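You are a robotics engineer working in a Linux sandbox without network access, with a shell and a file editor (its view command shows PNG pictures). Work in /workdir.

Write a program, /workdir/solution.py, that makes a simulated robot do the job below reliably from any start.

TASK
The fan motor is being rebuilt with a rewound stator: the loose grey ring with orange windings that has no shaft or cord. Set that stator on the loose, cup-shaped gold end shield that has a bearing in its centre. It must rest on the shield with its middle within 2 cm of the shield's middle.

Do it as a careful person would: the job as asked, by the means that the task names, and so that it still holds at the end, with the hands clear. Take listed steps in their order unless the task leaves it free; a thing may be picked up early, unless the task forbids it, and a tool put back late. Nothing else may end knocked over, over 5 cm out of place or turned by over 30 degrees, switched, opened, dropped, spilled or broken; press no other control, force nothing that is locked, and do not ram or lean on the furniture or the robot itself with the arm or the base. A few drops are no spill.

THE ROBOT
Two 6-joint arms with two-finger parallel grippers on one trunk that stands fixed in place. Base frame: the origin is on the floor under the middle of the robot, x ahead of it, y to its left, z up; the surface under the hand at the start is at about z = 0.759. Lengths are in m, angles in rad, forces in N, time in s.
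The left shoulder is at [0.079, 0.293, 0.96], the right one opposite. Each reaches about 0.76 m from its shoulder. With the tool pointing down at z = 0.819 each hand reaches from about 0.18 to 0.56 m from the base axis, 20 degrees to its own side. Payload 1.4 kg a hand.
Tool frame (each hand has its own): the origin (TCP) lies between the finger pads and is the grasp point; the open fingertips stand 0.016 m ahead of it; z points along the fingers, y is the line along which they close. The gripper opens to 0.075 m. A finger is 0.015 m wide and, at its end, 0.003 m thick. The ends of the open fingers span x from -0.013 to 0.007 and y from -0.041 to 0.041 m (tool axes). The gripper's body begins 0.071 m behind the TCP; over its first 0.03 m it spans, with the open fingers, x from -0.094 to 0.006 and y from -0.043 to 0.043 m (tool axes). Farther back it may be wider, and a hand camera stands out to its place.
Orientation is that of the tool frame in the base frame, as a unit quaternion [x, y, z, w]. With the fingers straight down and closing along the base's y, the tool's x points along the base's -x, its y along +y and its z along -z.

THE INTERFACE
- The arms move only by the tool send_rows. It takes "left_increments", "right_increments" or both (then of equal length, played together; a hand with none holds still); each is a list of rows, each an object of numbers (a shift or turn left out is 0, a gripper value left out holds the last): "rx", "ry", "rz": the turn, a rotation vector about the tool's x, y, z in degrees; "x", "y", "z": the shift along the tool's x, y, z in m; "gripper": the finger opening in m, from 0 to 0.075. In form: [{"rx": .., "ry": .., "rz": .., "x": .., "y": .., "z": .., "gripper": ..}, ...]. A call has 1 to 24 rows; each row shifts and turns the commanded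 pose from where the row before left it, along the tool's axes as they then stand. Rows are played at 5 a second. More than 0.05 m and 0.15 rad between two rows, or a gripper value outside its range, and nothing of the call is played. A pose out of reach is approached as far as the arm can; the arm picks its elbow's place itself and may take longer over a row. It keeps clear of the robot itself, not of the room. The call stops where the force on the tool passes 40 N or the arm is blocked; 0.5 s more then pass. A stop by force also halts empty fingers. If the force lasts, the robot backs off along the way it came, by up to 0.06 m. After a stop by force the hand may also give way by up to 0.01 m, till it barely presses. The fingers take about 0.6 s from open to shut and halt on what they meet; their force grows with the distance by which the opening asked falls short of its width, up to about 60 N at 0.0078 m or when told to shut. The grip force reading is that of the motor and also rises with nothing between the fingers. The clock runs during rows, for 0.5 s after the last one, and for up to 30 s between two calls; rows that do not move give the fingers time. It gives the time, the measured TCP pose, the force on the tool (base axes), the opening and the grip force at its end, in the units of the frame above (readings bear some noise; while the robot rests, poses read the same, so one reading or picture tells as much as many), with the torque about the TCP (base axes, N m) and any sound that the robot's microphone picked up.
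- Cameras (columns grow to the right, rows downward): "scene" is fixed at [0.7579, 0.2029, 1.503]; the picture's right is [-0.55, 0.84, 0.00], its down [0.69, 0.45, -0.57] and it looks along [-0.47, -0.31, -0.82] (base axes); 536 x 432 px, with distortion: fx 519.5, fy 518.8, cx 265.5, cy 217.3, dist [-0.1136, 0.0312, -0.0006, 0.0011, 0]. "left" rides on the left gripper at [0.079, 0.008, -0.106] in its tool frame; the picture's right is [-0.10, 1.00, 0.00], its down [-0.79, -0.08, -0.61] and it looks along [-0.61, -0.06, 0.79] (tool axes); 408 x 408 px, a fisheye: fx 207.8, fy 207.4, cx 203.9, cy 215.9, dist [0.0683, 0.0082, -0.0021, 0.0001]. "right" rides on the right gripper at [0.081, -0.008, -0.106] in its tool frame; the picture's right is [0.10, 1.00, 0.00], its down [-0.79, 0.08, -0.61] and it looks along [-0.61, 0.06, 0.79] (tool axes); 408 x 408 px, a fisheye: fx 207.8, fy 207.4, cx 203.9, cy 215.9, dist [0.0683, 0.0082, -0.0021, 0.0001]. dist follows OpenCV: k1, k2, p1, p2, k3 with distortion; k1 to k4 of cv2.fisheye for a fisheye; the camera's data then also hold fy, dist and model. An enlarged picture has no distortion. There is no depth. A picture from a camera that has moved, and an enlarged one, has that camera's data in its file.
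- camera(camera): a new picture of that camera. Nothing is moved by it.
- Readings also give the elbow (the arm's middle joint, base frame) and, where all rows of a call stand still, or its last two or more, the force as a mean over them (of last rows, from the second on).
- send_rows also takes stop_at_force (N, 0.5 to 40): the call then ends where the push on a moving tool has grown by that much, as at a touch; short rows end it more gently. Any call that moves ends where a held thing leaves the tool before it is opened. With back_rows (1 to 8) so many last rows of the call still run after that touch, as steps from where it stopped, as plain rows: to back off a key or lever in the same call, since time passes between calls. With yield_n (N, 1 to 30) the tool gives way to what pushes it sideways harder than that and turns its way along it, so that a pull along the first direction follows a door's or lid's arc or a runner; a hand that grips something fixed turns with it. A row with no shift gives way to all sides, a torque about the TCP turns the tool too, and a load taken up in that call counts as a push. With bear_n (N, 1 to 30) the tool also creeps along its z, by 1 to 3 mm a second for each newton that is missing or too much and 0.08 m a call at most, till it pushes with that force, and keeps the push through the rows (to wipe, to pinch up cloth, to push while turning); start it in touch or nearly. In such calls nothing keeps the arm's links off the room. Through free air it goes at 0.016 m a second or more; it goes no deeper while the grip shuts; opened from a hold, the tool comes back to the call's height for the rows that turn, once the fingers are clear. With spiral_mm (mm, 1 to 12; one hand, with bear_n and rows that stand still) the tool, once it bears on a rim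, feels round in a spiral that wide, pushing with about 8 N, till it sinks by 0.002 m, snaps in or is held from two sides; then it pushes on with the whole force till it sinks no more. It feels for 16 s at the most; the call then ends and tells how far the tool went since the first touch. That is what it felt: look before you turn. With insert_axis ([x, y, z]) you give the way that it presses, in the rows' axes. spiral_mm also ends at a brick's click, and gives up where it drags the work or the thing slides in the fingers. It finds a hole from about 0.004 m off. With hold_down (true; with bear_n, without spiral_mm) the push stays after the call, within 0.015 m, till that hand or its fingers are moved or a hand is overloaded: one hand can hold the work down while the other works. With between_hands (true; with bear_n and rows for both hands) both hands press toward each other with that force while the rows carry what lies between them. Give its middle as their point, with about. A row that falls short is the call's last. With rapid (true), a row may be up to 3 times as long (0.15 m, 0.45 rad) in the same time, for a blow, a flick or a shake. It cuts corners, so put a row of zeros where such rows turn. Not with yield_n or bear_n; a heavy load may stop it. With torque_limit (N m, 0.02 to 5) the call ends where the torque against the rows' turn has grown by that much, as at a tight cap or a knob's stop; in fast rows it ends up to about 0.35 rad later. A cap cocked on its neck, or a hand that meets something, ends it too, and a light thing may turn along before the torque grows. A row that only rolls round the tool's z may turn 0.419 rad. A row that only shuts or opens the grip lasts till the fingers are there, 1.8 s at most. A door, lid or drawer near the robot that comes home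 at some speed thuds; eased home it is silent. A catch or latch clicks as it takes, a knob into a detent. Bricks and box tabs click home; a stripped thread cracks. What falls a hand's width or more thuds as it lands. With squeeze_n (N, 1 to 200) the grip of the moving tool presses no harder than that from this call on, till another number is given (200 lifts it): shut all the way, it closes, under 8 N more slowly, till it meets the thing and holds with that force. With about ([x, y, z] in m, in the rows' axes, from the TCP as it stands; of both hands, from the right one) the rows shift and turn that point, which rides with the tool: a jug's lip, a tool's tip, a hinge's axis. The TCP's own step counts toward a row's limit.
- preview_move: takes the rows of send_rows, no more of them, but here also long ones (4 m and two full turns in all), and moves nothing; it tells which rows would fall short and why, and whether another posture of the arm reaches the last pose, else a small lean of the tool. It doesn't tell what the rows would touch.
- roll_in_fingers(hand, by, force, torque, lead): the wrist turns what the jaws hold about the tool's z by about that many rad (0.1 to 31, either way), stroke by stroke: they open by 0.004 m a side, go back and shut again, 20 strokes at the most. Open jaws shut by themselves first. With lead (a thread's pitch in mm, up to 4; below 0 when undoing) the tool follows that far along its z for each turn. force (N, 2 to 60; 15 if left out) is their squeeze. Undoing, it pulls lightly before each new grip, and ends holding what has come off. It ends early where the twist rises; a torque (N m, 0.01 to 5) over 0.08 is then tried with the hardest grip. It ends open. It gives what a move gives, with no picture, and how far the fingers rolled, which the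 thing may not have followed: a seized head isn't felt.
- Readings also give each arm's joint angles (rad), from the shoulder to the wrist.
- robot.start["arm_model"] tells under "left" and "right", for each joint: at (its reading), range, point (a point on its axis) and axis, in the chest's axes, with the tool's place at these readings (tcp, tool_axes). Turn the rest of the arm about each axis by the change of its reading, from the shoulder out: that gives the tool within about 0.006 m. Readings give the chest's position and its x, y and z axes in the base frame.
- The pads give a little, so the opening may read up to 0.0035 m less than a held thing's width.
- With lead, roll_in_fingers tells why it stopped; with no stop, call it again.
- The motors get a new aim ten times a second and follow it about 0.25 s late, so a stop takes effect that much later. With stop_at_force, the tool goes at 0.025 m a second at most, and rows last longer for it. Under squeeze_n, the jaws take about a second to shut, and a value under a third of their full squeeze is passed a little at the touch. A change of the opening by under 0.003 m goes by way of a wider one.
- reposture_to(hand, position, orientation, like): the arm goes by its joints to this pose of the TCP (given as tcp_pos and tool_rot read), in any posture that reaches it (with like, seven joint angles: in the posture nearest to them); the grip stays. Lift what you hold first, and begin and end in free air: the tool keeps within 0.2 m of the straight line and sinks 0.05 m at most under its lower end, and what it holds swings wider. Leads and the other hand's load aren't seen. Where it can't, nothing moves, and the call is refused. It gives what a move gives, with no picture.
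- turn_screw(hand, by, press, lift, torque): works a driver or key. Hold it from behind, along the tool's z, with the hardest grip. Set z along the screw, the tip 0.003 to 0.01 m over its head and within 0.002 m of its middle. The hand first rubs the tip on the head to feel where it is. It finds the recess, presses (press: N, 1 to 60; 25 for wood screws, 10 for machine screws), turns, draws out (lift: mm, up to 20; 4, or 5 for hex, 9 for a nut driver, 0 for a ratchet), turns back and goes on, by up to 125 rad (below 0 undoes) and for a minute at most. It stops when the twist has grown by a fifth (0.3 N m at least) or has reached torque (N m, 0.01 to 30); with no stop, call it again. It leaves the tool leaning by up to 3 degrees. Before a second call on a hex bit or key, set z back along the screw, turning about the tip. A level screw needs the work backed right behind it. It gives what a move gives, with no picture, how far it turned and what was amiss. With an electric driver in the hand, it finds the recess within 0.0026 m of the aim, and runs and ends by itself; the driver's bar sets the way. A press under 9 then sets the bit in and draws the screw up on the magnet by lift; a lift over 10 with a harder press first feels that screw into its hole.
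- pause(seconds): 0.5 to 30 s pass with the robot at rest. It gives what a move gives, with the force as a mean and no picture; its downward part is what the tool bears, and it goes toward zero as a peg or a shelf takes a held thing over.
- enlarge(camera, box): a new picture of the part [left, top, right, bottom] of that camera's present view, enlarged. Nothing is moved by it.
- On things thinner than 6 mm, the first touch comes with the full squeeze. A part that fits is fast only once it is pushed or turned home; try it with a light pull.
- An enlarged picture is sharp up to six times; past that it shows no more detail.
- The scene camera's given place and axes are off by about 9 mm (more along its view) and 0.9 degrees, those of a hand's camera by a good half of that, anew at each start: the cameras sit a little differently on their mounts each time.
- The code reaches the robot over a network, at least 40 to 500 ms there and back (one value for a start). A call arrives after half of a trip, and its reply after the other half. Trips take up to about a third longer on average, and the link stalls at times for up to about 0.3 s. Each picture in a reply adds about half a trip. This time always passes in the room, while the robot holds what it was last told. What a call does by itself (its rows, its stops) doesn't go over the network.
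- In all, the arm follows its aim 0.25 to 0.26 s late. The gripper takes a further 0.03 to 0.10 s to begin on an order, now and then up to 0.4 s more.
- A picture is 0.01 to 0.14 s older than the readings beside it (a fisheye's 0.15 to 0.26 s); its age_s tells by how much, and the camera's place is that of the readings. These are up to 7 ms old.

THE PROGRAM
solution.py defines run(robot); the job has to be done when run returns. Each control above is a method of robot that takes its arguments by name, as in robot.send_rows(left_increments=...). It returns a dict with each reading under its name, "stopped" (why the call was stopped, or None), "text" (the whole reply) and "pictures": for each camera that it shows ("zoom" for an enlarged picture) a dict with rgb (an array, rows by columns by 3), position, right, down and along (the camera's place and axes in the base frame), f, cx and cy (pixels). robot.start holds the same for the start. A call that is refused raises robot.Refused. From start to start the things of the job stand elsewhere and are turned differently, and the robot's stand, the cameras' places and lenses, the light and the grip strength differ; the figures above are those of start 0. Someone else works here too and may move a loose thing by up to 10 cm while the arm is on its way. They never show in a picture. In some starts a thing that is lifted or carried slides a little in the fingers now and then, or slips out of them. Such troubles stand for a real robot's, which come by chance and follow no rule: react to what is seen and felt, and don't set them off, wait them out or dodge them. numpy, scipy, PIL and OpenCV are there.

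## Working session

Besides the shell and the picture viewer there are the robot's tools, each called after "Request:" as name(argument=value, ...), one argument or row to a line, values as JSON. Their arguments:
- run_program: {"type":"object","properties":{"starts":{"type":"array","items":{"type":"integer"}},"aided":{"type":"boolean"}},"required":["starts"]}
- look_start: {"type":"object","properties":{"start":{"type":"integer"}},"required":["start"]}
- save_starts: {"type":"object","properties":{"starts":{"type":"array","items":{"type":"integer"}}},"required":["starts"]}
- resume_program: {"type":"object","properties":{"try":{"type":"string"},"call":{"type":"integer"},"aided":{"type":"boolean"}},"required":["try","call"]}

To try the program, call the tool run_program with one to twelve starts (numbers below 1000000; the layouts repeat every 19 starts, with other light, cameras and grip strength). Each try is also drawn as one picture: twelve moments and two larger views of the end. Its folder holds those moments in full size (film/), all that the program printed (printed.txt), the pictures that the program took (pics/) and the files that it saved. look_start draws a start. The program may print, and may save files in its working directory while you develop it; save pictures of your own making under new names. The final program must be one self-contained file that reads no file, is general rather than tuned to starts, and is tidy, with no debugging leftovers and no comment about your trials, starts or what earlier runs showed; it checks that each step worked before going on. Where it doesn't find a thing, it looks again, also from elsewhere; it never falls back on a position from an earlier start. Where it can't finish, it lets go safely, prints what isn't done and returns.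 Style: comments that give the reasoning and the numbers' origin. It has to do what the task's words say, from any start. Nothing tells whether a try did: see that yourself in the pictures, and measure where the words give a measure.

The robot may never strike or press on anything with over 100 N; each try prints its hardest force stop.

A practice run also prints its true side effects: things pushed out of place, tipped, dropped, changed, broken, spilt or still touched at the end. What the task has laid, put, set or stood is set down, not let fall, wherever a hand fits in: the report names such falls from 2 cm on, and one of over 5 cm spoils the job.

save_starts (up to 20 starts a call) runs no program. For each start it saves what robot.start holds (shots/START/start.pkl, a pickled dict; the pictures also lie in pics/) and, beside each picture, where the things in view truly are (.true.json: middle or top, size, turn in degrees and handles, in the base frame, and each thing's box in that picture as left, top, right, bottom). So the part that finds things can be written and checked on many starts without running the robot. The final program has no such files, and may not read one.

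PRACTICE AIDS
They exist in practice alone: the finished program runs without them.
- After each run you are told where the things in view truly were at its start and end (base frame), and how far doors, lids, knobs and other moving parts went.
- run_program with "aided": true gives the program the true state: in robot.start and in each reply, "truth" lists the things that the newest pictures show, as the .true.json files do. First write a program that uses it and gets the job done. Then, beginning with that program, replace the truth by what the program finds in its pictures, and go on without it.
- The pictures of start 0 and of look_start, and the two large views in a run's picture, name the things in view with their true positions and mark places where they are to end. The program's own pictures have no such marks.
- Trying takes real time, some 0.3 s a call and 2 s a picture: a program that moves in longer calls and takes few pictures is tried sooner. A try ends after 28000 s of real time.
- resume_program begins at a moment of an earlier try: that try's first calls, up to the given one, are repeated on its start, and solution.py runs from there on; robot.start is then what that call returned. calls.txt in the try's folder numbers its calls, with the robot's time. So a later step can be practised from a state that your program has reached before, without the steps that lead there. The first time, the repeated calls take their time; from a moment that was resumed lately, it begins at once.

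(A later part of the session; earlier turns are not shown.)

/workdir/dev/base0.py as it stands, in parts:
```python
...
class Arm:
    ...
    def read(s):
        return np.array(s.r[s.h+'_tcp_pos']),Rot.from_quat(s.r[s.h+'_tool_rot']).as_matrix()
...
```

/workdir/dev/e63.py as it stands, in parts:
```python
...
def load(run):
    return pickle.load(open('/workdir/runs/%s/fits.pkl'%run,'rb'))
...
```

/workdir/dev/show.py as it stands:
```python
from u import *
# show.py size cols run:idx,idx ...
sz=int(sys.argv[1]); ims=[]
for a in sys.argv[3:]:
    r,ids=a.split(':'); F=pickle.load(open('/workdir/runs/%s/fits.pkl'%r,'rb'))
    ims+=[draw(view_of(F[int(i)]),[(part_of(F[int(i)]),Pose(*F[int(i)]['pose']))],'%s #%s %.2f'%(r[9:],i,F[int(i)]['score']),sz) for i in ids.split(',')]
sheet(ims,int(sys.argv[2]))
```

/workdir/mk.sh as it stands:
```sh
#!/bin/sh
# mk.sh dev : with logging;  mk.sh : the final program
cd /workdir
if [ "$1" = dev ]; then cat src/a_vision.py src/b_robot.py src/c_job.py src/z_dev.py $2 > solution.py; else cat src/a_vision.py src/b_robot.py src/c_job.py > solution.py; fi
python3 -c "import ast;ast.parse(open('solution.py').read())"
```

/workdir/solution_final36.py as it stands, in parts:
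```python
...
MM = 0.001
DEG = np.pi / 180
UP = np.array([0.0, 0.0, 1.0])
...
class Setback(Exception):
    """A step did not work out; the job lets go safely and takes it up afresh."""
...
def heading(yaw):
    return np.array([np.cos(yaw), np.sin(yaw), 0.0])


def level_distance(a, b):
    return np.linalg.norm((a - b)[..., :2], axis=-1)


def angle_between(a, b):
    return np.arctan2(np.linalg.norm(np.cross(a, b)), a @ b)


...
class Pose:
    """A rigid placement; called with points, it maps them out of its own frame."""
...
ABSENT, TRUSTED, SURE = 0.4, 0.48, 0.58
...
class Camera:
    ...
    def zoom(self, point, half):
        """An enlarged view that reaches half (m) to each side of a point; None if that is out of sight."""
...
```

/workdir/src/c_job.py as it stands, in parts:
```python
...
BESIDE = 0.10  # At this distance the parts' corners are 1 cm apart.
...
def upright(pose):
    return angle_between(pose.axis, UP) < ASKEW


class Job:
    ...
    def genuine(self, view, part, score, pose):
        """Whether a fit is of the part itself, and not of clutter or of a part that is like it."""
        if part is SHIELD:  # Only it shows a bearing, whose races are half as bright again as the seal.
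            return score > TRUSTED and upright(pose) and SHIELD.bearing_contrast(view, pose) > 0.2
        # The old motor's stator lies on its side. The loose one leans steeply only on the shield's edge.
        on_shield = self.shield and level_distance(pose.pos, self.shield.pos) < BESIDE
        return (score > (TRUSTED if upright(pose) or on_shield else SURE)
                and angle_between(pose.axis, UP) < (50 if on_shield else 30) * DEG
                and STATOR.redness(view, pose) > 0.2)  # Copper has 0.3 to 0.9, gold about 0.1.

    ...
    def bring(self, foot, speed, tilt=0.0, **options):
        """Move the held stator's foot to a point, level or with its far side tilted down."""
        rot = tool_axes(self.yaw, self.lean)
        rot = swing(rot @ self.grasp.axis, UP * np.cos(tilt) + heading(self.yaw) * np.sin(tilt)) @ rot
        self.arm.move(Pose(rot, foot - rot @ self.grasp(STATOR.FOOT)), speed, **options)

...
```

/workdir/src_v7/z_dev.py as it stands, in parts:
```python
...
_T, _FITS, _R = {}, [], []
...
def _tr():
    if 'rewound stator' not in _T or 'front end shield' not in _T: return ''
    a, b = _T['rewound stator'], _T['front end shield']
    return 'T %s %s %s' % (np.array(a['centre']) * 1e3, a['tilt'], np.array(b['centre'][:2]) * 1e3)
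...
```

Request:
run_program(
  starts=[1404,1410,1415,1422,1427,1433],
  aided=true,
)

```text
start 1404: the program ran to its end; ended at 108 s after 86 calls; force stops 0; side effects: none; picture: runs/047_start1404/film.png
truly, at the start (base frame, m): rewound stator middle [0.619, -0.123, 0.782], turned 120.0 degrees; front end shield middle [0.359, 0.016, 0.771], turned 76.0 degrees; plain yoke clamp middle [0.629, 0.175, 0.763], turned 67.0 degrees; worn bearing middle [0.52, 0.367, 0.763], turned -45.0 degrees; left front guard clip middle [0.464, 0.453, 0.838], turned to 90.0 degrees (shut 0.0, open 90.0); motor cover middle [0.55, 0.46, 0.865], turned 42.0 degrees
truly, at the end (base frame, m): rewound stator middle [0.362, 0.019, 0.79], turned 150.0 degrees; front end shield middle [0.361, 0.018, 0.771], turned 75.0 degrees; long self-tapping screw middle [0.58, 0.169, 0.763], turned -109.0 degrees; motor screw middle [0.617, 0.188, 0.763], turned 138.0 degrees; plain yoke clamp middle [0.629, 0.175, 0.763], turned 67.0 degrees; left front guard clip middle [0.464, 0.453, 0.838], turned to 90.0 degrees (shut 0.0, open 90.0); worn bearing middle [0.52, 0.367, 0.763], turned -45.0 degrees
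truly, parts that move: left front guard clip turns from 0 (shut) to 90 (open) degrees: 90 at the start, 90 to 90 on the way, 90 at the end; meter switch turns from 0 (shut) to 90 (open) degrees: 0 at the start, 0 to 0 on the way, 0 at the end
choose FAKE stator [-49.1  36.9   0. ]
choose FAKE end shield [-64.8 -22.1   0. ]
choose_posture right lean 32 yaw 22
choose_posture right lean 44 yaw 18
enter True
Done: the stator rests in the end shield, 1 mm off its middle.

start 1410: the program ran to its end; ended at 95 s after 80 calls; force stops 0; side effects: none; picture: runs/047_start1410/film.png
truly, at the start (base frame, m): rewound stator middle [0.274, -0.399, 0.782], turned 143.0 degrees; front end shield middle [0.248, -0.113, 0.771], turned 42.0 degrees; left front guard clip middle [0.648, 0.042, 0.838], turned to 90.0 degrees (shut 0.0, open 90.0); plain yoke clamp middle [0.568, -0.271, 0.763], turned 22.0 degrees
truly, at the end (base frame, m): rewound stator middle [0.249, -0.11, 0.79], turned -143.0 degrees; front end shield middle [0.249, -0.11, 0.771], turned 43.0 degrees; long self-tapping screw middle [0.529, -0.24, 0.763], turned -154.0 degrees; motor screw middle [0.569, -0.253, 0.763], turned 93.0 degrees; plain yoke clamp middle [0.568, -0.271, 0.763], turned 22.0 degrees; left front guard clip middle [0.648, 0.042, 0.838], turned to 90.0 degrees (shut 0.0, open 90.0)
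truly, parts that move: left front guard clip turns from 0 (shut) to 90 (open) degrees: 90 at the start, 90 to 90 on the way, 90 at the end; meter switch turns from 0 (shut) to 90 (open) degrees: 0 at the start, 0 to 0 on the way, 0 at the end
choose FAKE stator [-36.4 -79.9   0. ]
choose FAKE end shield [ 36.1 -50.9   0. ]
choose_posture right lean 20 yaw -46
choose_posture right lean 20 yaw -28
enter True
Done: the stator rests in the end shield, 1 mm off its middle.

start 1415: the program ran to its end; ended at 3123 s after 796 calls; force stops 0; side effects: none; picture: runs/047_start1415/film.png
truly, at the start (base frame, m): rewound stator middle [0.231, -0.455, 0.782], turned 165.0 degrees; front end shield middle [0.363, -0.173, 0.771], turned -5.0 degrees; long self-tapping screw middle [0.529, -0.241, 0.763], turned -154.0 degrees; plain yoke clamp middle [0.568, -0.271, 0.763], turned 22.0 degrees; motor screw middle [0.569, -0.253, 0.763], turned 93.0 degrees; cross-head screwdriver middle [0.705, -0.422, 0.771], turned 43.0 degrees
truly, at the end (base frame, m): rewound stator middle [0.313, -0.197, 0.795], turned -107.0 degrees; front end shield middle [0.363, -0.173, 0.771], turned -5.0 degrees; long self-tapping screw middle [0.529, -0.241, 0.763], turned -154.0 degrees
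truly, parts that move: meter switch turns from 0 (shut) to 90 (open) degrees: 0 at the start, 0 to 0 on the way, 0 at the end; left front guard clip turns from 0 (shut) to 90 (open) degrees: 90 at the start, 90 to 90 on the way, 90 at the end; right front guard clip turns from 0 (shut) to 90 (open) degrees: 90 at the start, 90 to 90 on the way, 90 at the end
choose FAKE stator [69.3 32.5  0. ]
choose FAKE end shield [-26.6  93.7   0. ]
choose_posture right lean 20 yaw -27
choose_posture right lean 20 yaw -57
Setback: the stator has slid in the fingers.
Setback: the stator is nowhere to be seen.
Setback: the stator is nowhere to be seen.
Setback: the stator is nowhere to be seen.
Setback: the stator is nowhere to be seen.
Setback: the stator is nowhere to be seen.
choose_posture right lean 10 yaw 63
Setback: the stator is nowhere to be seen.
choose_posture right lean 10 yaw 63
choose_posture right lean 28 yaw 26
choose_posture right lean 10 yaw 63
choose_posture right lean 24 yaw 26
Setback: the stator is nowhere to be seen.
Setback: the stator is nowhere to be seen.
Setback: the stator is nowhere to be seen.
Setback: the stator is nowhere to be seen.
Setback: the stator is nowhere to be seen.
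Not done: the stator is not seated on the end shield, as the stator is nowhere to be seen.

start 1422: the program ran to its end; ended at 127 s after 96 calls; force stops 0; side effects: none; picture: runs/047_start1422/film.png
truly, at the start (base frame, m): rewound stator middle [0.483, -0.083, 0.782], turned 155.0 degrees; front end shield middle [0.38, 0.218, 0.771], turned -130.0 degrees; left front guard clip middle [0.499, 0.488, 0.838], turned to 90.0 degrees (shut 0.0, open 90.0); worn bearing middle [0.555, 0.402, 0.763], turned -45.0 degrees; long self-tapping screw middle [0.615, 0.204, 0.763], turned -109.0 degrees; motor screw middle [0.652, 0.224, 0.763], turned 138.0 degrees; motor cover middle [0.585, 0.495, 0.865], turned 42.0 degrees; plain yoke clamp middle [0.664, 0.211, 0.763], turned 67.0 degrees; motor cowl middle [0.633, 0.5, 0.815], turned -50.0 degrees
truly, at the end (base frame, m): rewound stator middle [0.382, 0.223, 0.79], turned -172.0 degrees; front end shield middle [0.382, 0.222, 0.771], turned -127.0 degrees; long self-tapping screw middle [0.615, 0.204, 0.763], turned -109.0 degrees; worn bearing middle [0.555, 0.402, 0.763], turned -45.0 degrees; left front guard clip middle [0.499, 0.488, 0.838], turned to 90.0 degrees (shut 0.0, open 90.0); motor screw middle [0.652, 0.224, 0.763], turned 138.0 degrees; plain yoke clamp middle [0.664, 0.211, 0.763], turned 67.0 degrees; motor cover middle [0.585, 0.495, 0.865], turned 42.0 degrees; motor cowl middle [0.633, 0.5, 0.815], turned -50.0 degrees; motor screw middle [0.68, 0.429, 0.763], turned 148.0 degrees; motor screw middle [0.699, 0.423, 0.763], turned -22.0 degrees; rear fan guard middle [0.621, 0.565, 0.835], turned -44.0 degrees; fan yoke middle [0.622, 0.562, 0.817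], turned -6.0 degrees; fan propeller middle [0.699, 0.553, 0.841], turned 17.0 degrees
truly, parts that move: left front guard clip turns from 0 (shut) to 90 (open) degrees: 90 at the start, 90 to 90 on the way, 90 at the end; right front guard clip turns from 0 (shut) to 90 (open) degrees: 90 at the start, 90 to 90 on the way, 90 at the end
choose FAKE stator [-13.6 -70.9   0. ]
choose FAKE end shield [-65.9 -15.3   0. ]
choose_posture right lean 48 yaw 19
choose_posture right lean 48 yaw 26
enter True
Done: the stator rests in the end shield, 1 mm off its middle.

start 1427: the program ran to its end; ended at 96 s after 87 calls; force stops 0; side effects: none; picture: runs/047_start1427/film.png
truly, at the start (base frame, m): rewound stator middle [0.625, -0.107, 0.782], turned 2.0 degrees; front end shield middle [0.359, 0.123, 0.771], turned -68.0 degrees; long self-tapping screw middle [0.615, 0.204, 0.763], turned -109.0 degrees; left front guard clip middle [0.499, 0.488, 0.838], turned to 90.0 degrees (shut 0.0, open 90.0); worn bearing middle [0.555, 0.402, 0.763], turned -45.0 degrees; motor screw middle [0.652, 0.224, 0.763], turned 138.0 degrees; plain yoke clamp middle [0.664, 0.21, 0.763], turned 67.0 degrees
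truly, at the end (base frame, m): rewound stator middle [0.362, 0.125, 0.79], turned 35.0 degrees; front end shield middle [0.361, 0.125, 0.771], turned -69.0 degrees; long self-tapping screw middle [0.615, 0.204, 0.763], turned -109.0 degrees; motor screw middle [0.652, 0.224, 0.763], turned 138.0 degrees; plain yoke clamp middle [0.664, 0.21, 0.763], turned 67.0 degrees; left front guard clip middle [0.499, 0.488, 0.838], turned to 90.0 degrees (shut 0.0, open 90.0); motor cover middle [0.585, 0.495, 0.865], turned 42.0 degrees
truly, parts that move: left front guard clip turns from 0 (shut) to 90 (open) degrees: 90 at the start, 90 to 90 on the way, 90 at the end; meter switch turns from 0 (shut) to 90 (open) degrees: 0 at the start, 0 to 0 on the way, 0 at the end; right front guard clip turns from 0 (shut) to 90 (open) degrees: 90 at the start, 90 to 90 on the way, 90 at the end
choose FAKE stator [-46.  -31.2   0. ]
choose FAKE end shield [ 93.4 -11.    0. ]
choose_posture right lean 44 yaw 14
choose_posture right lean 44 yaw 19
enter True
Done: the stator rests in the end shield, 2 mm off its middle.

start 1433: the program ran to its end; ended at 130 s after 93 calls; force stops 0; side effects: none; picture: runs/047_start1433/film.png
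truly, at the start (base frame, m): rewound stator middle [0.232, -0.461, 0.782], turned 141.0 degrees; front end shield middle [0.339, -0.056, 0.771], turned -50.0 degrees; plain yoke clamp middle [0.568, -0.271, 0.763], turned 22.0 degrees; motor screw middle [0.569, -0.253, 0.763], turned 93.0 degrees; left front guard clip middle [0.648, 0.042, 0.838], turned to 90.0 degrees (shut 0.0, open 90.0); worn bearing middle [0.627, -0.058, 0.763], turned -90.0 degrees; steel-bushed yoke clamp middle [0.632, -0.504, 0.763], turned -40.0 degrees; motor cover middle [0.714, -0.014, 0.865], turned -3.0 degrees
truly, at the end (base frame, m): rewound stator middle [0.341, -0.056, 0.79], turned -121.0 degrees; front end shield middle [0.342, -0.055, 0.771], turned -47.0 degrees; long self-tapping screw middle [0.529, -0.241, 0.763], turned -154.0 degrees; worn bearing middle [0.627, -0.058, 0.763], turned -90.0 degrees; motor screw middle [0.569, -0.253, 0.763], turned 93.0 degrees; left front guard clip middle [0.648, 0.042, 0.838], turned to 90.0 degrees (shut 0.0, open 90.0); plain yoke clamp middle [0.568, -0.271, 0.763], turned 22.0 degrees; motor cover middle [0.714, -0.014, 0.865], turned -3.0 degrees; fibre spacer middle [0.67, -0.265, 0.761], turned -115.0 degrees; motor cowl middle [0.75, -0.045, 0.815], turned -95.0 degrees; motor screw middle [0.734, -0.128, 0.763], turned 103.0 degrees; right front guard clip middle [0.754, -0.128, 0.815], turned to 90.0 degrees (shut 0.0, open 90.0)
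truly, parts that move: left front guard clip turns from 0 (shut) to 90 (open) degrees: 90 at the start, 90 to 90 on the way, 90 at the end; meter switch turns from 0 (shut) to 90 (open) degrees: 0 at the start, 0 to 0 on the way, 0 at the end; right front guard clip turns from 0 (shut) to 90 (open) degrees: 90 at the start, 90 to 90 on the way, 90 at the end
choose FAKE stator [ 57.7 -68.2   0. ]
choose FAKE end shield [-49.5  12.3   0. ]
choose_posture right lean 20 yaw -47
choose_posture right lean 20 yaw -76
choose_posture right lean 20 yaw -58
enter True
Done: the stator rests in the end shield, 2 mm off its middle.
```

```bash
cd /workdir; ./mk.sh; diff solution.py solution_final36.py; grep -n "" runs/047_start1415/log.txt | cut -c1-170 | sed -n 1,75p
```

```text
1066,1067c1066
<             # The scene camera's 3 cm of error and the arm's own 2 cm may add up.
<             score, pose = locate(view, SHIELD, self.shield, 60 * MM)
---
>             score, pose = locate(view, SHIELD, self.shield, 40 * MM)
1:   #0 locate stator 0.69 at [ 239.1 -454.3  773.3] moved [ 4.1  4.7 -8.7] tilt 1 cpu 0.5 t 0 T [ 231. -455.  782.] 0 [ 363. -173.]
2:choose FAKE stator [69.3 32.5  0. ]
3:   #1 locate shield 0.69 at [ 379.4 -178.4  774.8] moved [ 3.4 10.6 -8.2] tilt 3 cpu 0.6 t 8 T [ 231. -455.  782.] 0 [ 363. -173.]
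4:choose FAKE end shield [-26.6  93.7   0. ]
5:choose_posture right lean 20 yaw -27
6:calibrate [  83.   -12.8 -116.5] score 0.89
7:   #2 locate stator 0.38 at [ 239.7 -463.6  779.8] moved [-65.1 -37.7  -2.2] tilt 10 cpu 14.9 t 19 T [ 231. -455.  782.] 0 [ 363. -173.]
8:   #3 locate stator 0.69 at [ 239.1 -454.3  773.3] moved [ 4.1  4.7 -8.7] tilt 1 cpu 0.4 t 19 T [ 231. -455.  782.] 0 [ 363. -173.]
9:choose_posture right lean 20 yaw -57
10:calibrate [  82.9  -12.8 -116.2] score 0.89
11:   #4 locate stator 0.63 at [ 233.8 -475.3  787.5] moved [ -1.7 -16.8   5.5] tilt 4 cpu 1.0 t 44 T [ 231. -455.  782.] 0 [ 363. -173.]
12:   #5 track stator 0.71 at [ 227.7 -470.   787.6] moved [-0.7 -0.3  1. ] tilt 0 cpu 0.1 t 50 T [ 231. -455.  782.] 0 [ 363. -173.]
13:   #6 track stator 0.68 at [ 227.9 -469.7  787.4] moved [-0.   0.4 -0.2] tilt 0 cpu 0.2 t 55 T [ 231. -455.  782.] 0 [ 363. -173.]
14:   #7 track stator 0.67 at [ 228.6 -469.5  787.6] moved [ 0.5 -0.1  1. ] tilt 0 cpu 0.1 t 58 T [ 231. -455.  782.] 0 [ 363. -173.]
15:see_held off [0.1 0.  0.4] turned 0.3 opening 61.7
16:   #8 track stator 0.71 at [ 229.8 -472.3  823.9] moved [ 0.2 -0.2 -0.2] tilt 1 cpu 0.1 t 63 T [ 232. -457.  817.] 0 [ 363. -173.]
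17:see_held off [-0.1  0.   0.6] turned 0.2 opening 61.7
18:heading_for -12
19:   #9 track stator 0.73 at [ 303.9 -352.4  819.9] moved [ 0.2 -0.2 -3.9] tilt 1 cpu 0.2 t 69 T [ 302. -348.  815.] 1 [ 363. -173.]
20:see_held off [ 1.5 -0.1  4.2] turned 1.9 opening 61.3
21:heading_for 18
22:   #10 track stator 0.74 at [ 307.  -216.1  826.1] moved [0. 0. 0.] tilt 1 cpu 0.1 t 75 T [ 306. -222.  821.] 1 [ 363. -173.]
23:see_held off [ 1.5 -0.1  4.2] turned 1.9 opening 61.3
24:heading_for 36
25:   #11 track stator 0.63 at [385.6 -65.8 819.8] moved [ 0.6  0.3 -4.8] tilt 3 cpu 0.1 t 81 T [388. -77. 815.] 2 [ 363. -173.]
26:Setback: the stator has slid in the fingers.
27:heading_for 24
28:set_down [ 317.7 -183.4  786.4]
29:   #12 locate stator 0.65 at [ 313.5 -191.4  799.4] moved [ 0.5  3.6 17.4] tilt 32 cpu 10.9 t 105 T [ 313. -197.  795.] 31 [ 363. -173.]
30:   #13 locate stator 0.67 at [ 321.2 -196.6  787.4] moved [ 2.2 -1.6  5.4] tilt 32 cpu 5.0 t 105 T [ 313. -197.  795.] 31 [ 363. -173.]
31:   #14 locate stator 0.45 at [718.7 112.7 806.1] moved [-35.3 -46.3  24.1] tilt 38 cpu 5.2 t 105 T [ 313. -197.  795.] 31 [ 363. -173.]
32:   #15 locate stator 0.36 at [ 365.8 -167.7  778.8] moved [-1.2  6.3 -3.2] tilt 1 cpu 11.7 t 129 T [ 313. -197.  795.] 31 [ 363. -173.]
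33:   #16 locate stator 0.67 at [ 321.2 -196.7  787.4] moved [ 2.2 -1.7  5.4] tilt 32 cpu 4.9 t 142 T [ 313. -197.  795.] 31 [ 363. -173.]
34:   #17 locate stator 0.47 at [720.  114.4 805. ] moved [-34.  -44.6  23. ] tilt 38 cpu 5.0 t 142 T [ 313. -197.  795.] 31 [ 363. -173.]
35:   #18 locate stator 0.59 at [ 317.4 -205.9  791.4] moved [1.4 1.1 9.4] tilt 31 cpu 7.0 t 161 T [ 313. -197.  795.] 31 [ 363. -173.]
36:   #19 locate stator 0.46 at [ 794.7 -298.5  769. ] moved [ 19.7  10.5 -13. ] tilt 40 cpu 5.2 t 170 T [ 313. -197.  795.] 31 [ 363. -173.]
37:   #20 locate stator 0.52 at [ 320.4 -199.3  799.7] moved [ 1.4  1.7 17.7] tilt 33 cpu 10.2 t 181 T [ 313. -197.  795.] 31 [ 363. -173.]
38:   #21 locate stator 0.46 at [ 768.9 -293.   785.6] moved [-30.1  10.    3.6] tilt 39 cpu 7.5 t 193 T [ 313. -197.  795.] 31 [ 363. -173.]
39:   #22 locate stator 0.43 at [ 363.4 -174.   778.2] moved [-9.6  6.  -3.8] tilt 38 cpu 8.9 t 203 T [ 313. -197.  795.] 31 [ 363. -173.]
40:   #23 locate stator 0.38 at [ 585.3 -423.2  751. ] moved [ 14.3   2.8 -31. ] tilt 40 cpu 7.3 t 213 T [ 313. -197.  795.] 31 [ 363. -173.]
41:   #24 locate stator 0.55 at [ 321.7 -212.8  784.5] moved [5.7 3.2 2.5] tilt 29 cpu 7.3 t 228 T [ 313. -197.  795.] 31 [ 363. -173.]
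42:   #25 locate stator 0.38 at [ 564.6 -233.7  753.1] moved [  8.6   0.3 -28.9] tilt 27 cpu 6.5 t 238 T [ 313. -197.  795.] 31 [ 363. -173.]
43:   #26 locate stator 0.44 at [ 733.2 -311.1  811. ] moved [-41.8  15.9  29. ] tilt 29 cpu 5.2 t 246 T [ 313. -197.  795.] 31 [ 363. -173.]
44:   #27 locate stator 0.40 at [ 314.9 -210.7  784. ] moved [7.9 8.3 2. ] tilt 29 cpu 9.5 t 260 T [ 313. -197.  795.] 31 [ 363. -173.]
45:   #28 locate stator 0.50 at [713.8   2.1 790.5] moved [-19.2  11.1   8.5] tilt 40 cpu 7.0 t 271 T [ 313. -197.  795.] 31 [ 363. -173.]
46:   #29 locate stator 0.53 at [713.4  70.7 811.6] moved [-43.6  -7.3  29.6] tilt 26 cpu 5.1 t 280 T [ 313. -197.  795.] 31 [ 363. -173.]
47:   #30 locate stator 0.41 at [ 342.9 -192.9  768. ] moved [  8.9  -0.9 -14. ] tilt 40 cpu 8.1 t 292 T [ 313. -197.  795.] 31 [ 363. -173.]
48:   #31 locate stator 0.53 at [702.7  12.8 804.4] moved [-30.3  18.8  22.4] tilt 27 cpu 5.1 t 302 T [ 313. -197.  795.] 31 [ 363. -173.]
49:   #32 locate stator 0.43 at [ 311.4 -204.4  793.7] moved [ 4.4 11.6 11.7] tilt 28 cpu 11.3 t 315 T [ 313. -197.  795.] 31 [ 363. -173.]
50:   #33 locate stator 0.58 at [739.9  -9.3 781.7] moved [12.9 -3.3 -0.3] tilt 27 cpu 4.1 t 328 T [ 313. -197.  795.] 31 [ 363. -173.]
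51:Setback: the stator is nowhere to be seen.
52:   #34 locate stator 0.66 at [ 321.2 -196.7  787.5] moved [ 2.2 -1.7  5.5] tilt 32 cpu 4.0 t 335 T [ 313. -197.  795.] 31 [ 363. -173.]
53:   #35 locate stator 0.41 at [716.8 110.9 807.5] moved [-37.2 -48.1  25.5] tilt 38 cpu 4.4 t 335 T [ 313. -197.  795.] 31 [ 363. -173.]
54:   #36 locate stator 0.66 at [ 321.2 -196.7  787.4] moved [ 2.2 -1.7  5.4] tilt 32 cpu 3.8 t 335 T [ 313. -197.  795.] 31 [ 363. -173.]
55:   #37 locate stator 0.38 at [743.6 141.3 786.9] moved [ -7.4 -14.7   4.9] tilt 38 cpu 5.3 t 335 T [ 313. -197.  795.] 31 [ 363. -173.]
56:   #38 locate stator 0.59 at [ 317.4 -206.   791.1] moved [ 1.4 -2.   9.1] tilt 31 cpu 9.8 t 362 T [ 313. -197.  795.] 31 [ 363. -173.]
57:   #39 locate stator 0.42 at [ 801.8 -297.5  752.6] moved [ 23.8  11.5 -29.4] tilt 8 cpu 5.5 t 374 T [ 313. -197.  795.] 31 [ 363. -173.]
58:   #40 locate stator 0.45 at [ 318.8 -198.9  800.6] moved [-0.2  2.1 18.6] tilt 28 cpu 10.2 t 386 T [ 313. -197.  795.] 31 [ 363. -173.]
59:   #41 locate stator 0.42 at [ 398.3 -169.1  723.8] moved [ 28.3  10.9 -58.2] tilt 17 cpu 9.3 t 398 T [ 313. -197.  795.] 31 [ 363. -173.]
60:   #42 locate stator 0.37 at [ 586.6 -424.3  748.9] moved [ 21.6   1.7 -33.1] tilt 38 cpu 8.6 t 409 T [ 313. -197.  795.] 31 [ 363. -173.]
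61:   #43 locate stator 0.48 at [ 321.7 -213.8  782.7] moved [5.7 2.2 0.7] tilt 27 cpu 9.9 t 426 T [ 313. -197.  795.] 31 [ 363. -173.]
62:   #44 locate stator 0.47 at [ 816.2 -297.   765.7] moved [ 35.2  30.  -16.3] tilt 29 cpu 7.1 t 438 T [ 313. -197.  795.] 31 [ 363. -173.]
63:   #45 locate stator 0.40 at [ 564.8 -232.4  760.2] moved [ -0.2  -1.4 -21.8] tilt 18 cpu 9.4 t 447 T [ 313. -197.  795.] 31 [ 363. -173.]
64:   #46 locate stator 0.42 at [ 311.3 -208.1  791.3] moved [1.3 7.9 9.3] tilt 26 cpu 10.0 t 464 T [ 313. -197.  795.] 31 [ 363. -173.]
65:   #47 locate stator 0.49 at [792.2  84.2 770.3] moved [ 38.2   3.2 -11.7] tilt 26 cpu 5.0 t 476 T [ 313. -197.  795.] 31 [ 363. -173.]
66:   #48 locate stator 0.50 at [664.  -11.3 808. ] moved [-63.   -5.3  26. ] tilt 39 cpu 5.6 t 484 T [ 313. -197.  795.] 31 [ 363. -173.]
67:   #49 locate stator 0.43 at [ 314.8 -155.1  813.1] moved [-16.2  33.9  31.1] tilt 39 cpu 6.4 t 496 T [ 313. -197.  795.] 31 [ 363. -173.]
68:   #50 locate stator 0.52 at [701.   11.7 805.8] moved [-29.   17.7  23.8] tilt 27 cpu 5.1 t 504 T [ 313. -197.  795.] 31 [ 363. -173.]
69:   #51 locate stator 0.43 at [ 311.7 -203.9  793.8] moved [ 4.7  9.1 11.8] tilt 28 cpu 9.0 t 517 T [ 313. -197.  795.] 31 [ 363. -173.]
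70:   #52 locate stator 0.49 at [731.4  -2.6 777.4] moved [ 1.4 12.4 -4.6] tilt 16 cpu 6.9 t 528 T [ 313. -197.  795.] 31 [ 363. -173.]
71:Setback: the stator is nowhere to be seen.
72:   #53 locate stator 0.66 at [ 321.2 -196.7  787.5] moved [ 2.2 -1.7  5.5] tilt 32 cpu 4.2 t 537 T [ 313. -197.  795.] 31 [ 363. -173.]
73:   #54 locate stator 0.45 at [719.7 113.3 805.3] moved [-34.3 -45.7  23.3] tilt 38 cpu 4.7 t 537 T [ 313. -197.  795.] 31 [ 363. -173.]
74:   #55 locate stator 0.66 at [ 321.2 -196.7  787.5] moved [ 2.2 -1.7  5.5] tilt 32 cpu 5.7 t 537 T [ 313. -197.  795.] 31 [ 363. -173.]
75:   #56 locate stator 0.46 at [720.9 116.3 804.3] moved [-33.1 -42.7  22.3] tilt 38 cpu 4.3 t 537 T [ 313. -197.  795.] 31 [ 363. -173.]
```

View /workdir/runs/047_start1415/film.png

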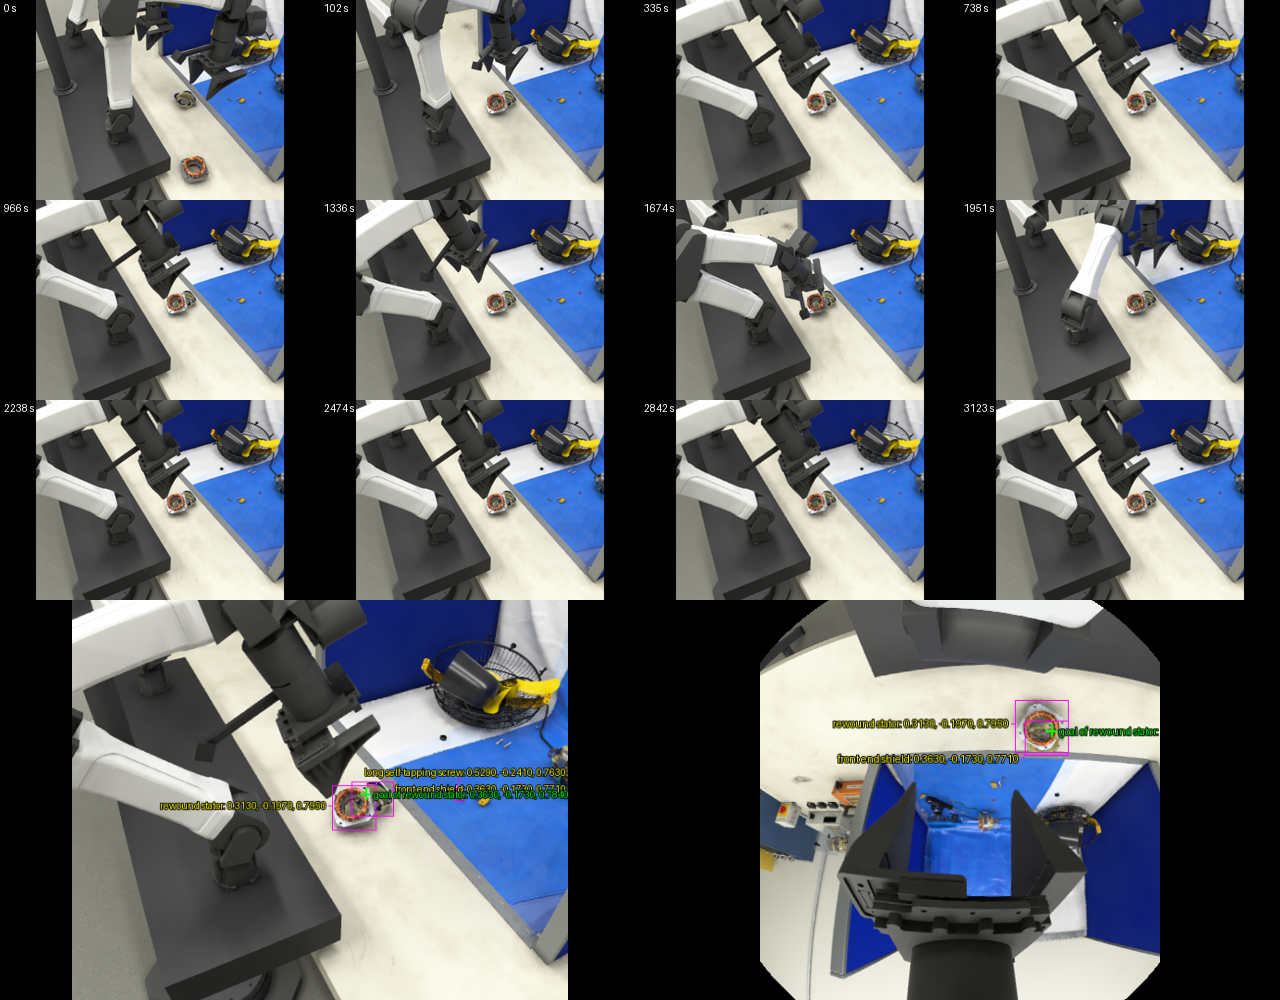

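```bash
cd /workdir; grep -n -A3 "choose_posture right lean \(10\|28\|24\)" runs/047_start1415/log.txt | cut -c1-140 | head -30; python3 - <<'E'
p='src/c_job.py'; s=open(p).read()
old='''        # The old motor's stator lies on its side. The loose one leans steeply only on the shield's edge.
        on_shield = self.shield and level_distance(pose.pos, self.shield.pos) < BESIDE
        return (score > (TRUSTED if upright(pose) or on_shield else SURE)
                and angle_between(pose.axis, UP) < (50 if on_shield else 30) * DEG
'''
new='''        # The old motor's stator lies on its side. The loose one leans steeply only on the shield's edge:
        # at the shield as last seen, or where it was let go, if the shield has been moved there since.
        may_lean = any(known and level_distance(pose.pos, known.pos) < BESIDE for known in (self.shield, self.stator))
        return (score > (TRUSTED if upright(pose) or may_lean else SURE)
                and angle_between(pose.axis, UP) < (50 if may_lean else 30) * DEG
'''
assert s.count(old)==1
open(p,'w').write(s.replace(old,new))
E
awk 'length>116' src/c_job.py; cat src/x_slid.py; cat src/x_drop.py
```

```text
142:choose_posture right lean 10 yaw 63
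143-calibrate [  82.8  -12.8 -116. ] score 0.90
144-   #120 locate stator 0.44 at [ 326.4 -184.5  802.6] moved [ 5.  28.5 17.2] tilt 30 cpu 12.1 t 1281 T [ 313. -197.  795.] 31 [ 363. -173
145-   #121 locate stator 0.62 at [ 320.8 -197.1  788. ] moved [7.8 0.9 6. ] tilt 32 cpu 4.9 t 1281 T [ 313. -197.  795.] 31 [ 363. -173.]
--
178:choose_posture right lean 10 yaw 63
179-calibrate [  82.9  -12.8 -116. ] score 0.90
180-   #153 locate stator 0.41 at [ 327.5 -184.1  801.4] moved [ 6.2 28.4 16.4] tilt 31 cpu 11.9 t 1662 T [ 313. -197.  795.] 31 [ 363. -173
181-   #154 locate stator 0.63 at [ 321.  -196.9  787.8] moved [8.  1.1 5.8] tilt 32 cpu 5.4 t 1662 T [ 313. -197.  795.] 31 [ 363. -173.]
--
183:choose_posture right lean 28 yaw 26
184-calibrate [  82.8  -12.8 -116.1] score 0.89
185-   #156 locate stator 0.35 at [ 303.3 -211.2  747.6] moved [-36.3 -46.4 -46.3] tilt 75 cpu 17.7 t 1703 T [ 313. -197.  795.] 31 [ 363. -
186-   #157 locate stator 0.68 at [ 321.2 -196.6  787.4] moved [ 2.2 -1.6  5.4] tilt 32 cpu 6.4 t 1703 T [ 313. -197.  795.] 31 [ 363. -173.
--
200:choose_posture right lean 10 yaw 63
201-calibrate [  82.8  -12.8 -116. ] score 0.90
202-   #171 locate stator 0.40 at [ 318.  -193.5  807.1] moved [-3.5 19.4 21.7] tilt 30 cpu 10.6 t 1896 T [ 313. -197.  795.] 31 [ 363. -173
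203-   #172 locate stator 0.42 at [ 335.  -169.4  736.9] moved [ 22.   28.6 -45.1] tilt 38 cpu 5.1 t 1896 T [ 313. -197.  795.] 31 [ 363. -1
--
205:choose_posture right lean 24 yaw 26
206-calibrate [  82.8  -12.8 -116. ] score 0.89
207-   #174 locate stator 0.34 at [ 301.  -203.8  773.4] moved [-39.3 -39.7 -19.1] tilt 73 cpu 14.1 t 1936 T [ 313. -197.  795.] 31 [ 363. -
208-   #175 locate stator 0.68 at [ 321.2 -196.6  787.4] moved [ 2.2 -1.6  5.4] tilt 32 cpu 6.1 t 1936 T [ 313. -197.  795.] 31 [ 363. -173.
        may_lean = any(known and level_distance(pose.pos, known.pos) < BESIDE for known in (self.shield, self.stator))

# faked slides: one on the way, one at a step of the entry
_step = Job.step_to
def _slid(self, *a, **k):
    r = _step(self, *a, **k)
    if not _T.get('faked') and r[2] < np.random.default_rng(int(self.scene.lens['rgb'].sum())).choice([20, 20, 3, -3]):
        _T['faked'] = 1
        print('TEST slid at', r); raise Setback('FAKE slide')
    return r
Job.step_to = _slid
_reach = Job.reach_shield
def _r(self):
    if not _T.get('early'): _T['early'] = 1; raise Setback('FAKE slide after lifting')
    _reach(self)
Job.reach_shield = _r
_rel = Job.release
def _release(self):
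    self.arm.camera.zoom(self.foot if self.grasp else self.stator.pos, .07); a = _tr(); f = self.arm.push
    _rel(self); self.arm.camera.zoom(self.stator.pos, .07); print('TEST released at', a[:22], 'push', f, '->', _tr())
Job.release = _release

# forced slip-outs near the shield, and a shield that is gone once the hand is over it
_reach = Job.reach_shield
def _drop(self):
    _reach(self)
    if _T.get('dropped'): return
    _T['dropped'] = True
    rng = np.random.default_rng(int(self.scene.lens['rgb'].sum()))
    axes = turn(UP * self.yaw)
    if rng.uniform() < GONE_SHARE:
        d = heading(self.yaw + rng.choice([-1, 1]) * rng.uniform(1, 2)) * rng.uniform(.03, .09)
        print('TEST shield believed off by', d * 1e3); self.shield = Pose(self.shield.rot, self.shield.pos + d); return
    r, a = rng.choice([38, 42, 46, 50, 55, 62]), rng.uniform(0, 6.28)
    off = np.r_[r * np.cos(a), r * np.sin(a), 14]
    self.bring(self.shield.pos + axes @ off * MM, .05, TILT * (r < 25))
    self.arm.send([{'gripper': .075}, {}, {}]); self.arm.send([{'gripper': 0.}, {}])
    self.arm.camera.zoom(self.shield.pos, .07)
    print('TEST dropped at', off, 'opening %.1f' % (self.arm.opening * 1e3), _tr())
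Job.reach_shield = _drop
GONE_SHARE = 0
```

```bash
cd /workdir/dev; python3 show.py 380 4 047_start1415:12,13,120,153,156,171,174,18
```

```text
(no output)
```

View /workdir/dev/a.png

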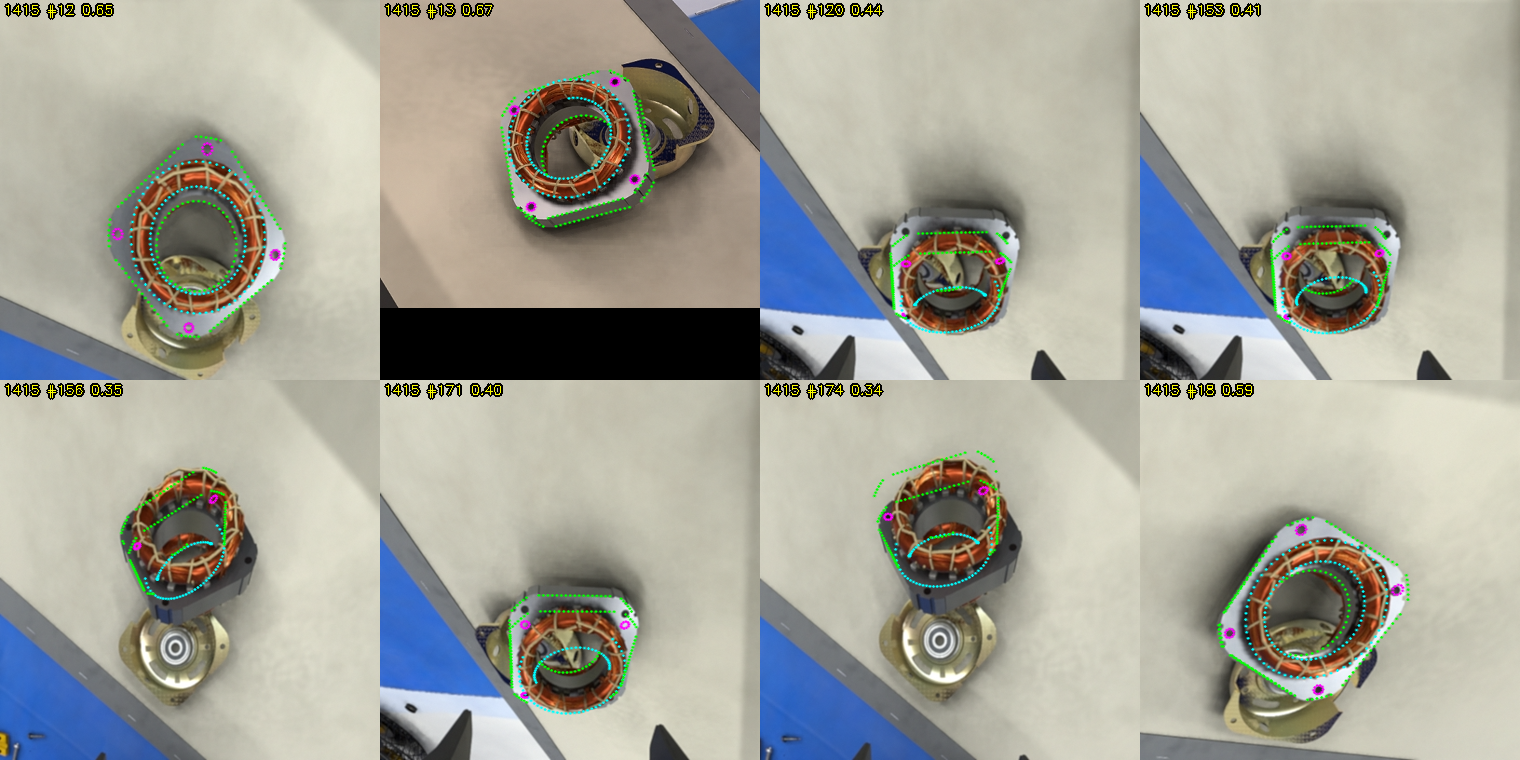

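```bash
cd /workdir; grep -B1 "choose_posture right lean \(10\|28\|24\)" runs/047_start1415/log.txt | cut -c1-120; python3 - <<'E'
import pickle,numpy as np
np.set_printoptions(precision=2,suppress=True)
F=pickle.load(open('runs/047_start1415/fits.pkl','rb'))
for i in (12,13,18): print(i,'fit axis',F[i]['pose'][0][:,2])
for i in (120,153,156,171,174): print(i,'guess axis',F[i]['guess'][0][:,2])
p='src/c_job.py'; s=open(p).read()
old='''        may_lean = any(known and level_distance(pose.pos, known.pos) < BESIDE for known in (self.shield, self.stator))
'''
new='''        may_lean = any(last and level_distance(pose.pos, last.pos) < BESIDE for last in (self.shield, self.stator))
'''
open(p,'w').write(s.replace(old,new))
E
awk 'length>116' src/c_job.py
cat > src/x_edge.py <<'E'

# the stator is set down on the edge of a shield that is believed to be elsewhere
ROUNDS = 4
_reach = Job.reach_shield
def _edge(self):
    _reach(self)
    if _T.get('edged'): return
    _T['edged'] = True
    rng = np.random.default_rng(int(self.scene.lens['rgb'].sum()))
    a = rng.uniform(0, 6.28); r = rng.uniform(.052, .064)
    self.bring(self.shield.pos + r * heading(a) + 14 * MM * UP, .05)
    self.shield = Pose(self.shield.rot, self.shield.pos - .075 * heading(a))
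    print('TEST edge r %.0f a %.0f' % (r / MM, (a - self.yaw) / DEG))
    raise Setback('FAKE slide')
Job.reach_shield = _edge
_rel = Job.release
def _release(self):
    _rel(self); self.arm.camera.zoom(self.stator.pos, .07); print('TEST released', _tr())
Job.release = _release
E
./mk.sh dev src/x_edge.py
```

```text
   #119 locate stator 0.59 at [ 321.5 -213.   785.4] moved [5.5 0.  3.4] tilt 30 cpu 8.4 t 1263 T [ 313. -197.  795.] 31
choose_posture right lean 10 yaw 63
--
   #152 locate stator 0.60 at [ 321.4 -212.5  785. ] moved [5.4 3.5 3. ] tilt 30 cpu 8.1 t 1644 T [ 313. -197.  795.] 31
choose_posture right lean 10 yaw 63
--
   #155 locate stator 0.49 at [ 339.6 -164.8  793.9] moved [ -9.4 -14.8  11.9] tilt 39 cpu 11.4 t 1683 T [ 313. -197.  7
choose_posture right lean 28 yaw 26
--
   #170 locate stator 0.59 at [ 321.5 -213.   785.4] moved [5.5 0.  3.4] tilt 30 cpu 9.9 t 1877 T [ 313. -197.  795.] 31
choose_posture right lean 10 yaw 63
--
   #173 locate stator 0.51 at [ 340.4 -164.1  792.5] moved [ -5.6 -11.1  10.5] tilt 37 cpu 11.5 t 1916 T [ 313. -197.  7
choose_posture right lean 24 yaw 26
12 fit axis [-0.47 -0.22  0.85]
13 fit axis [-0.48 -0.22  0.85]
18 fit axis [-0.42 -0.29  0.86]
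120 guess axis [-0.48 -0.14  0.87]
153 guess axis [-0.48 -0.15  0.87]
156 guess axis [0.41 0.48 0.78]
171 guess axis [-0.48 -0.14  0.87]
174 guess axis [0.4  0.46 0.79]
```

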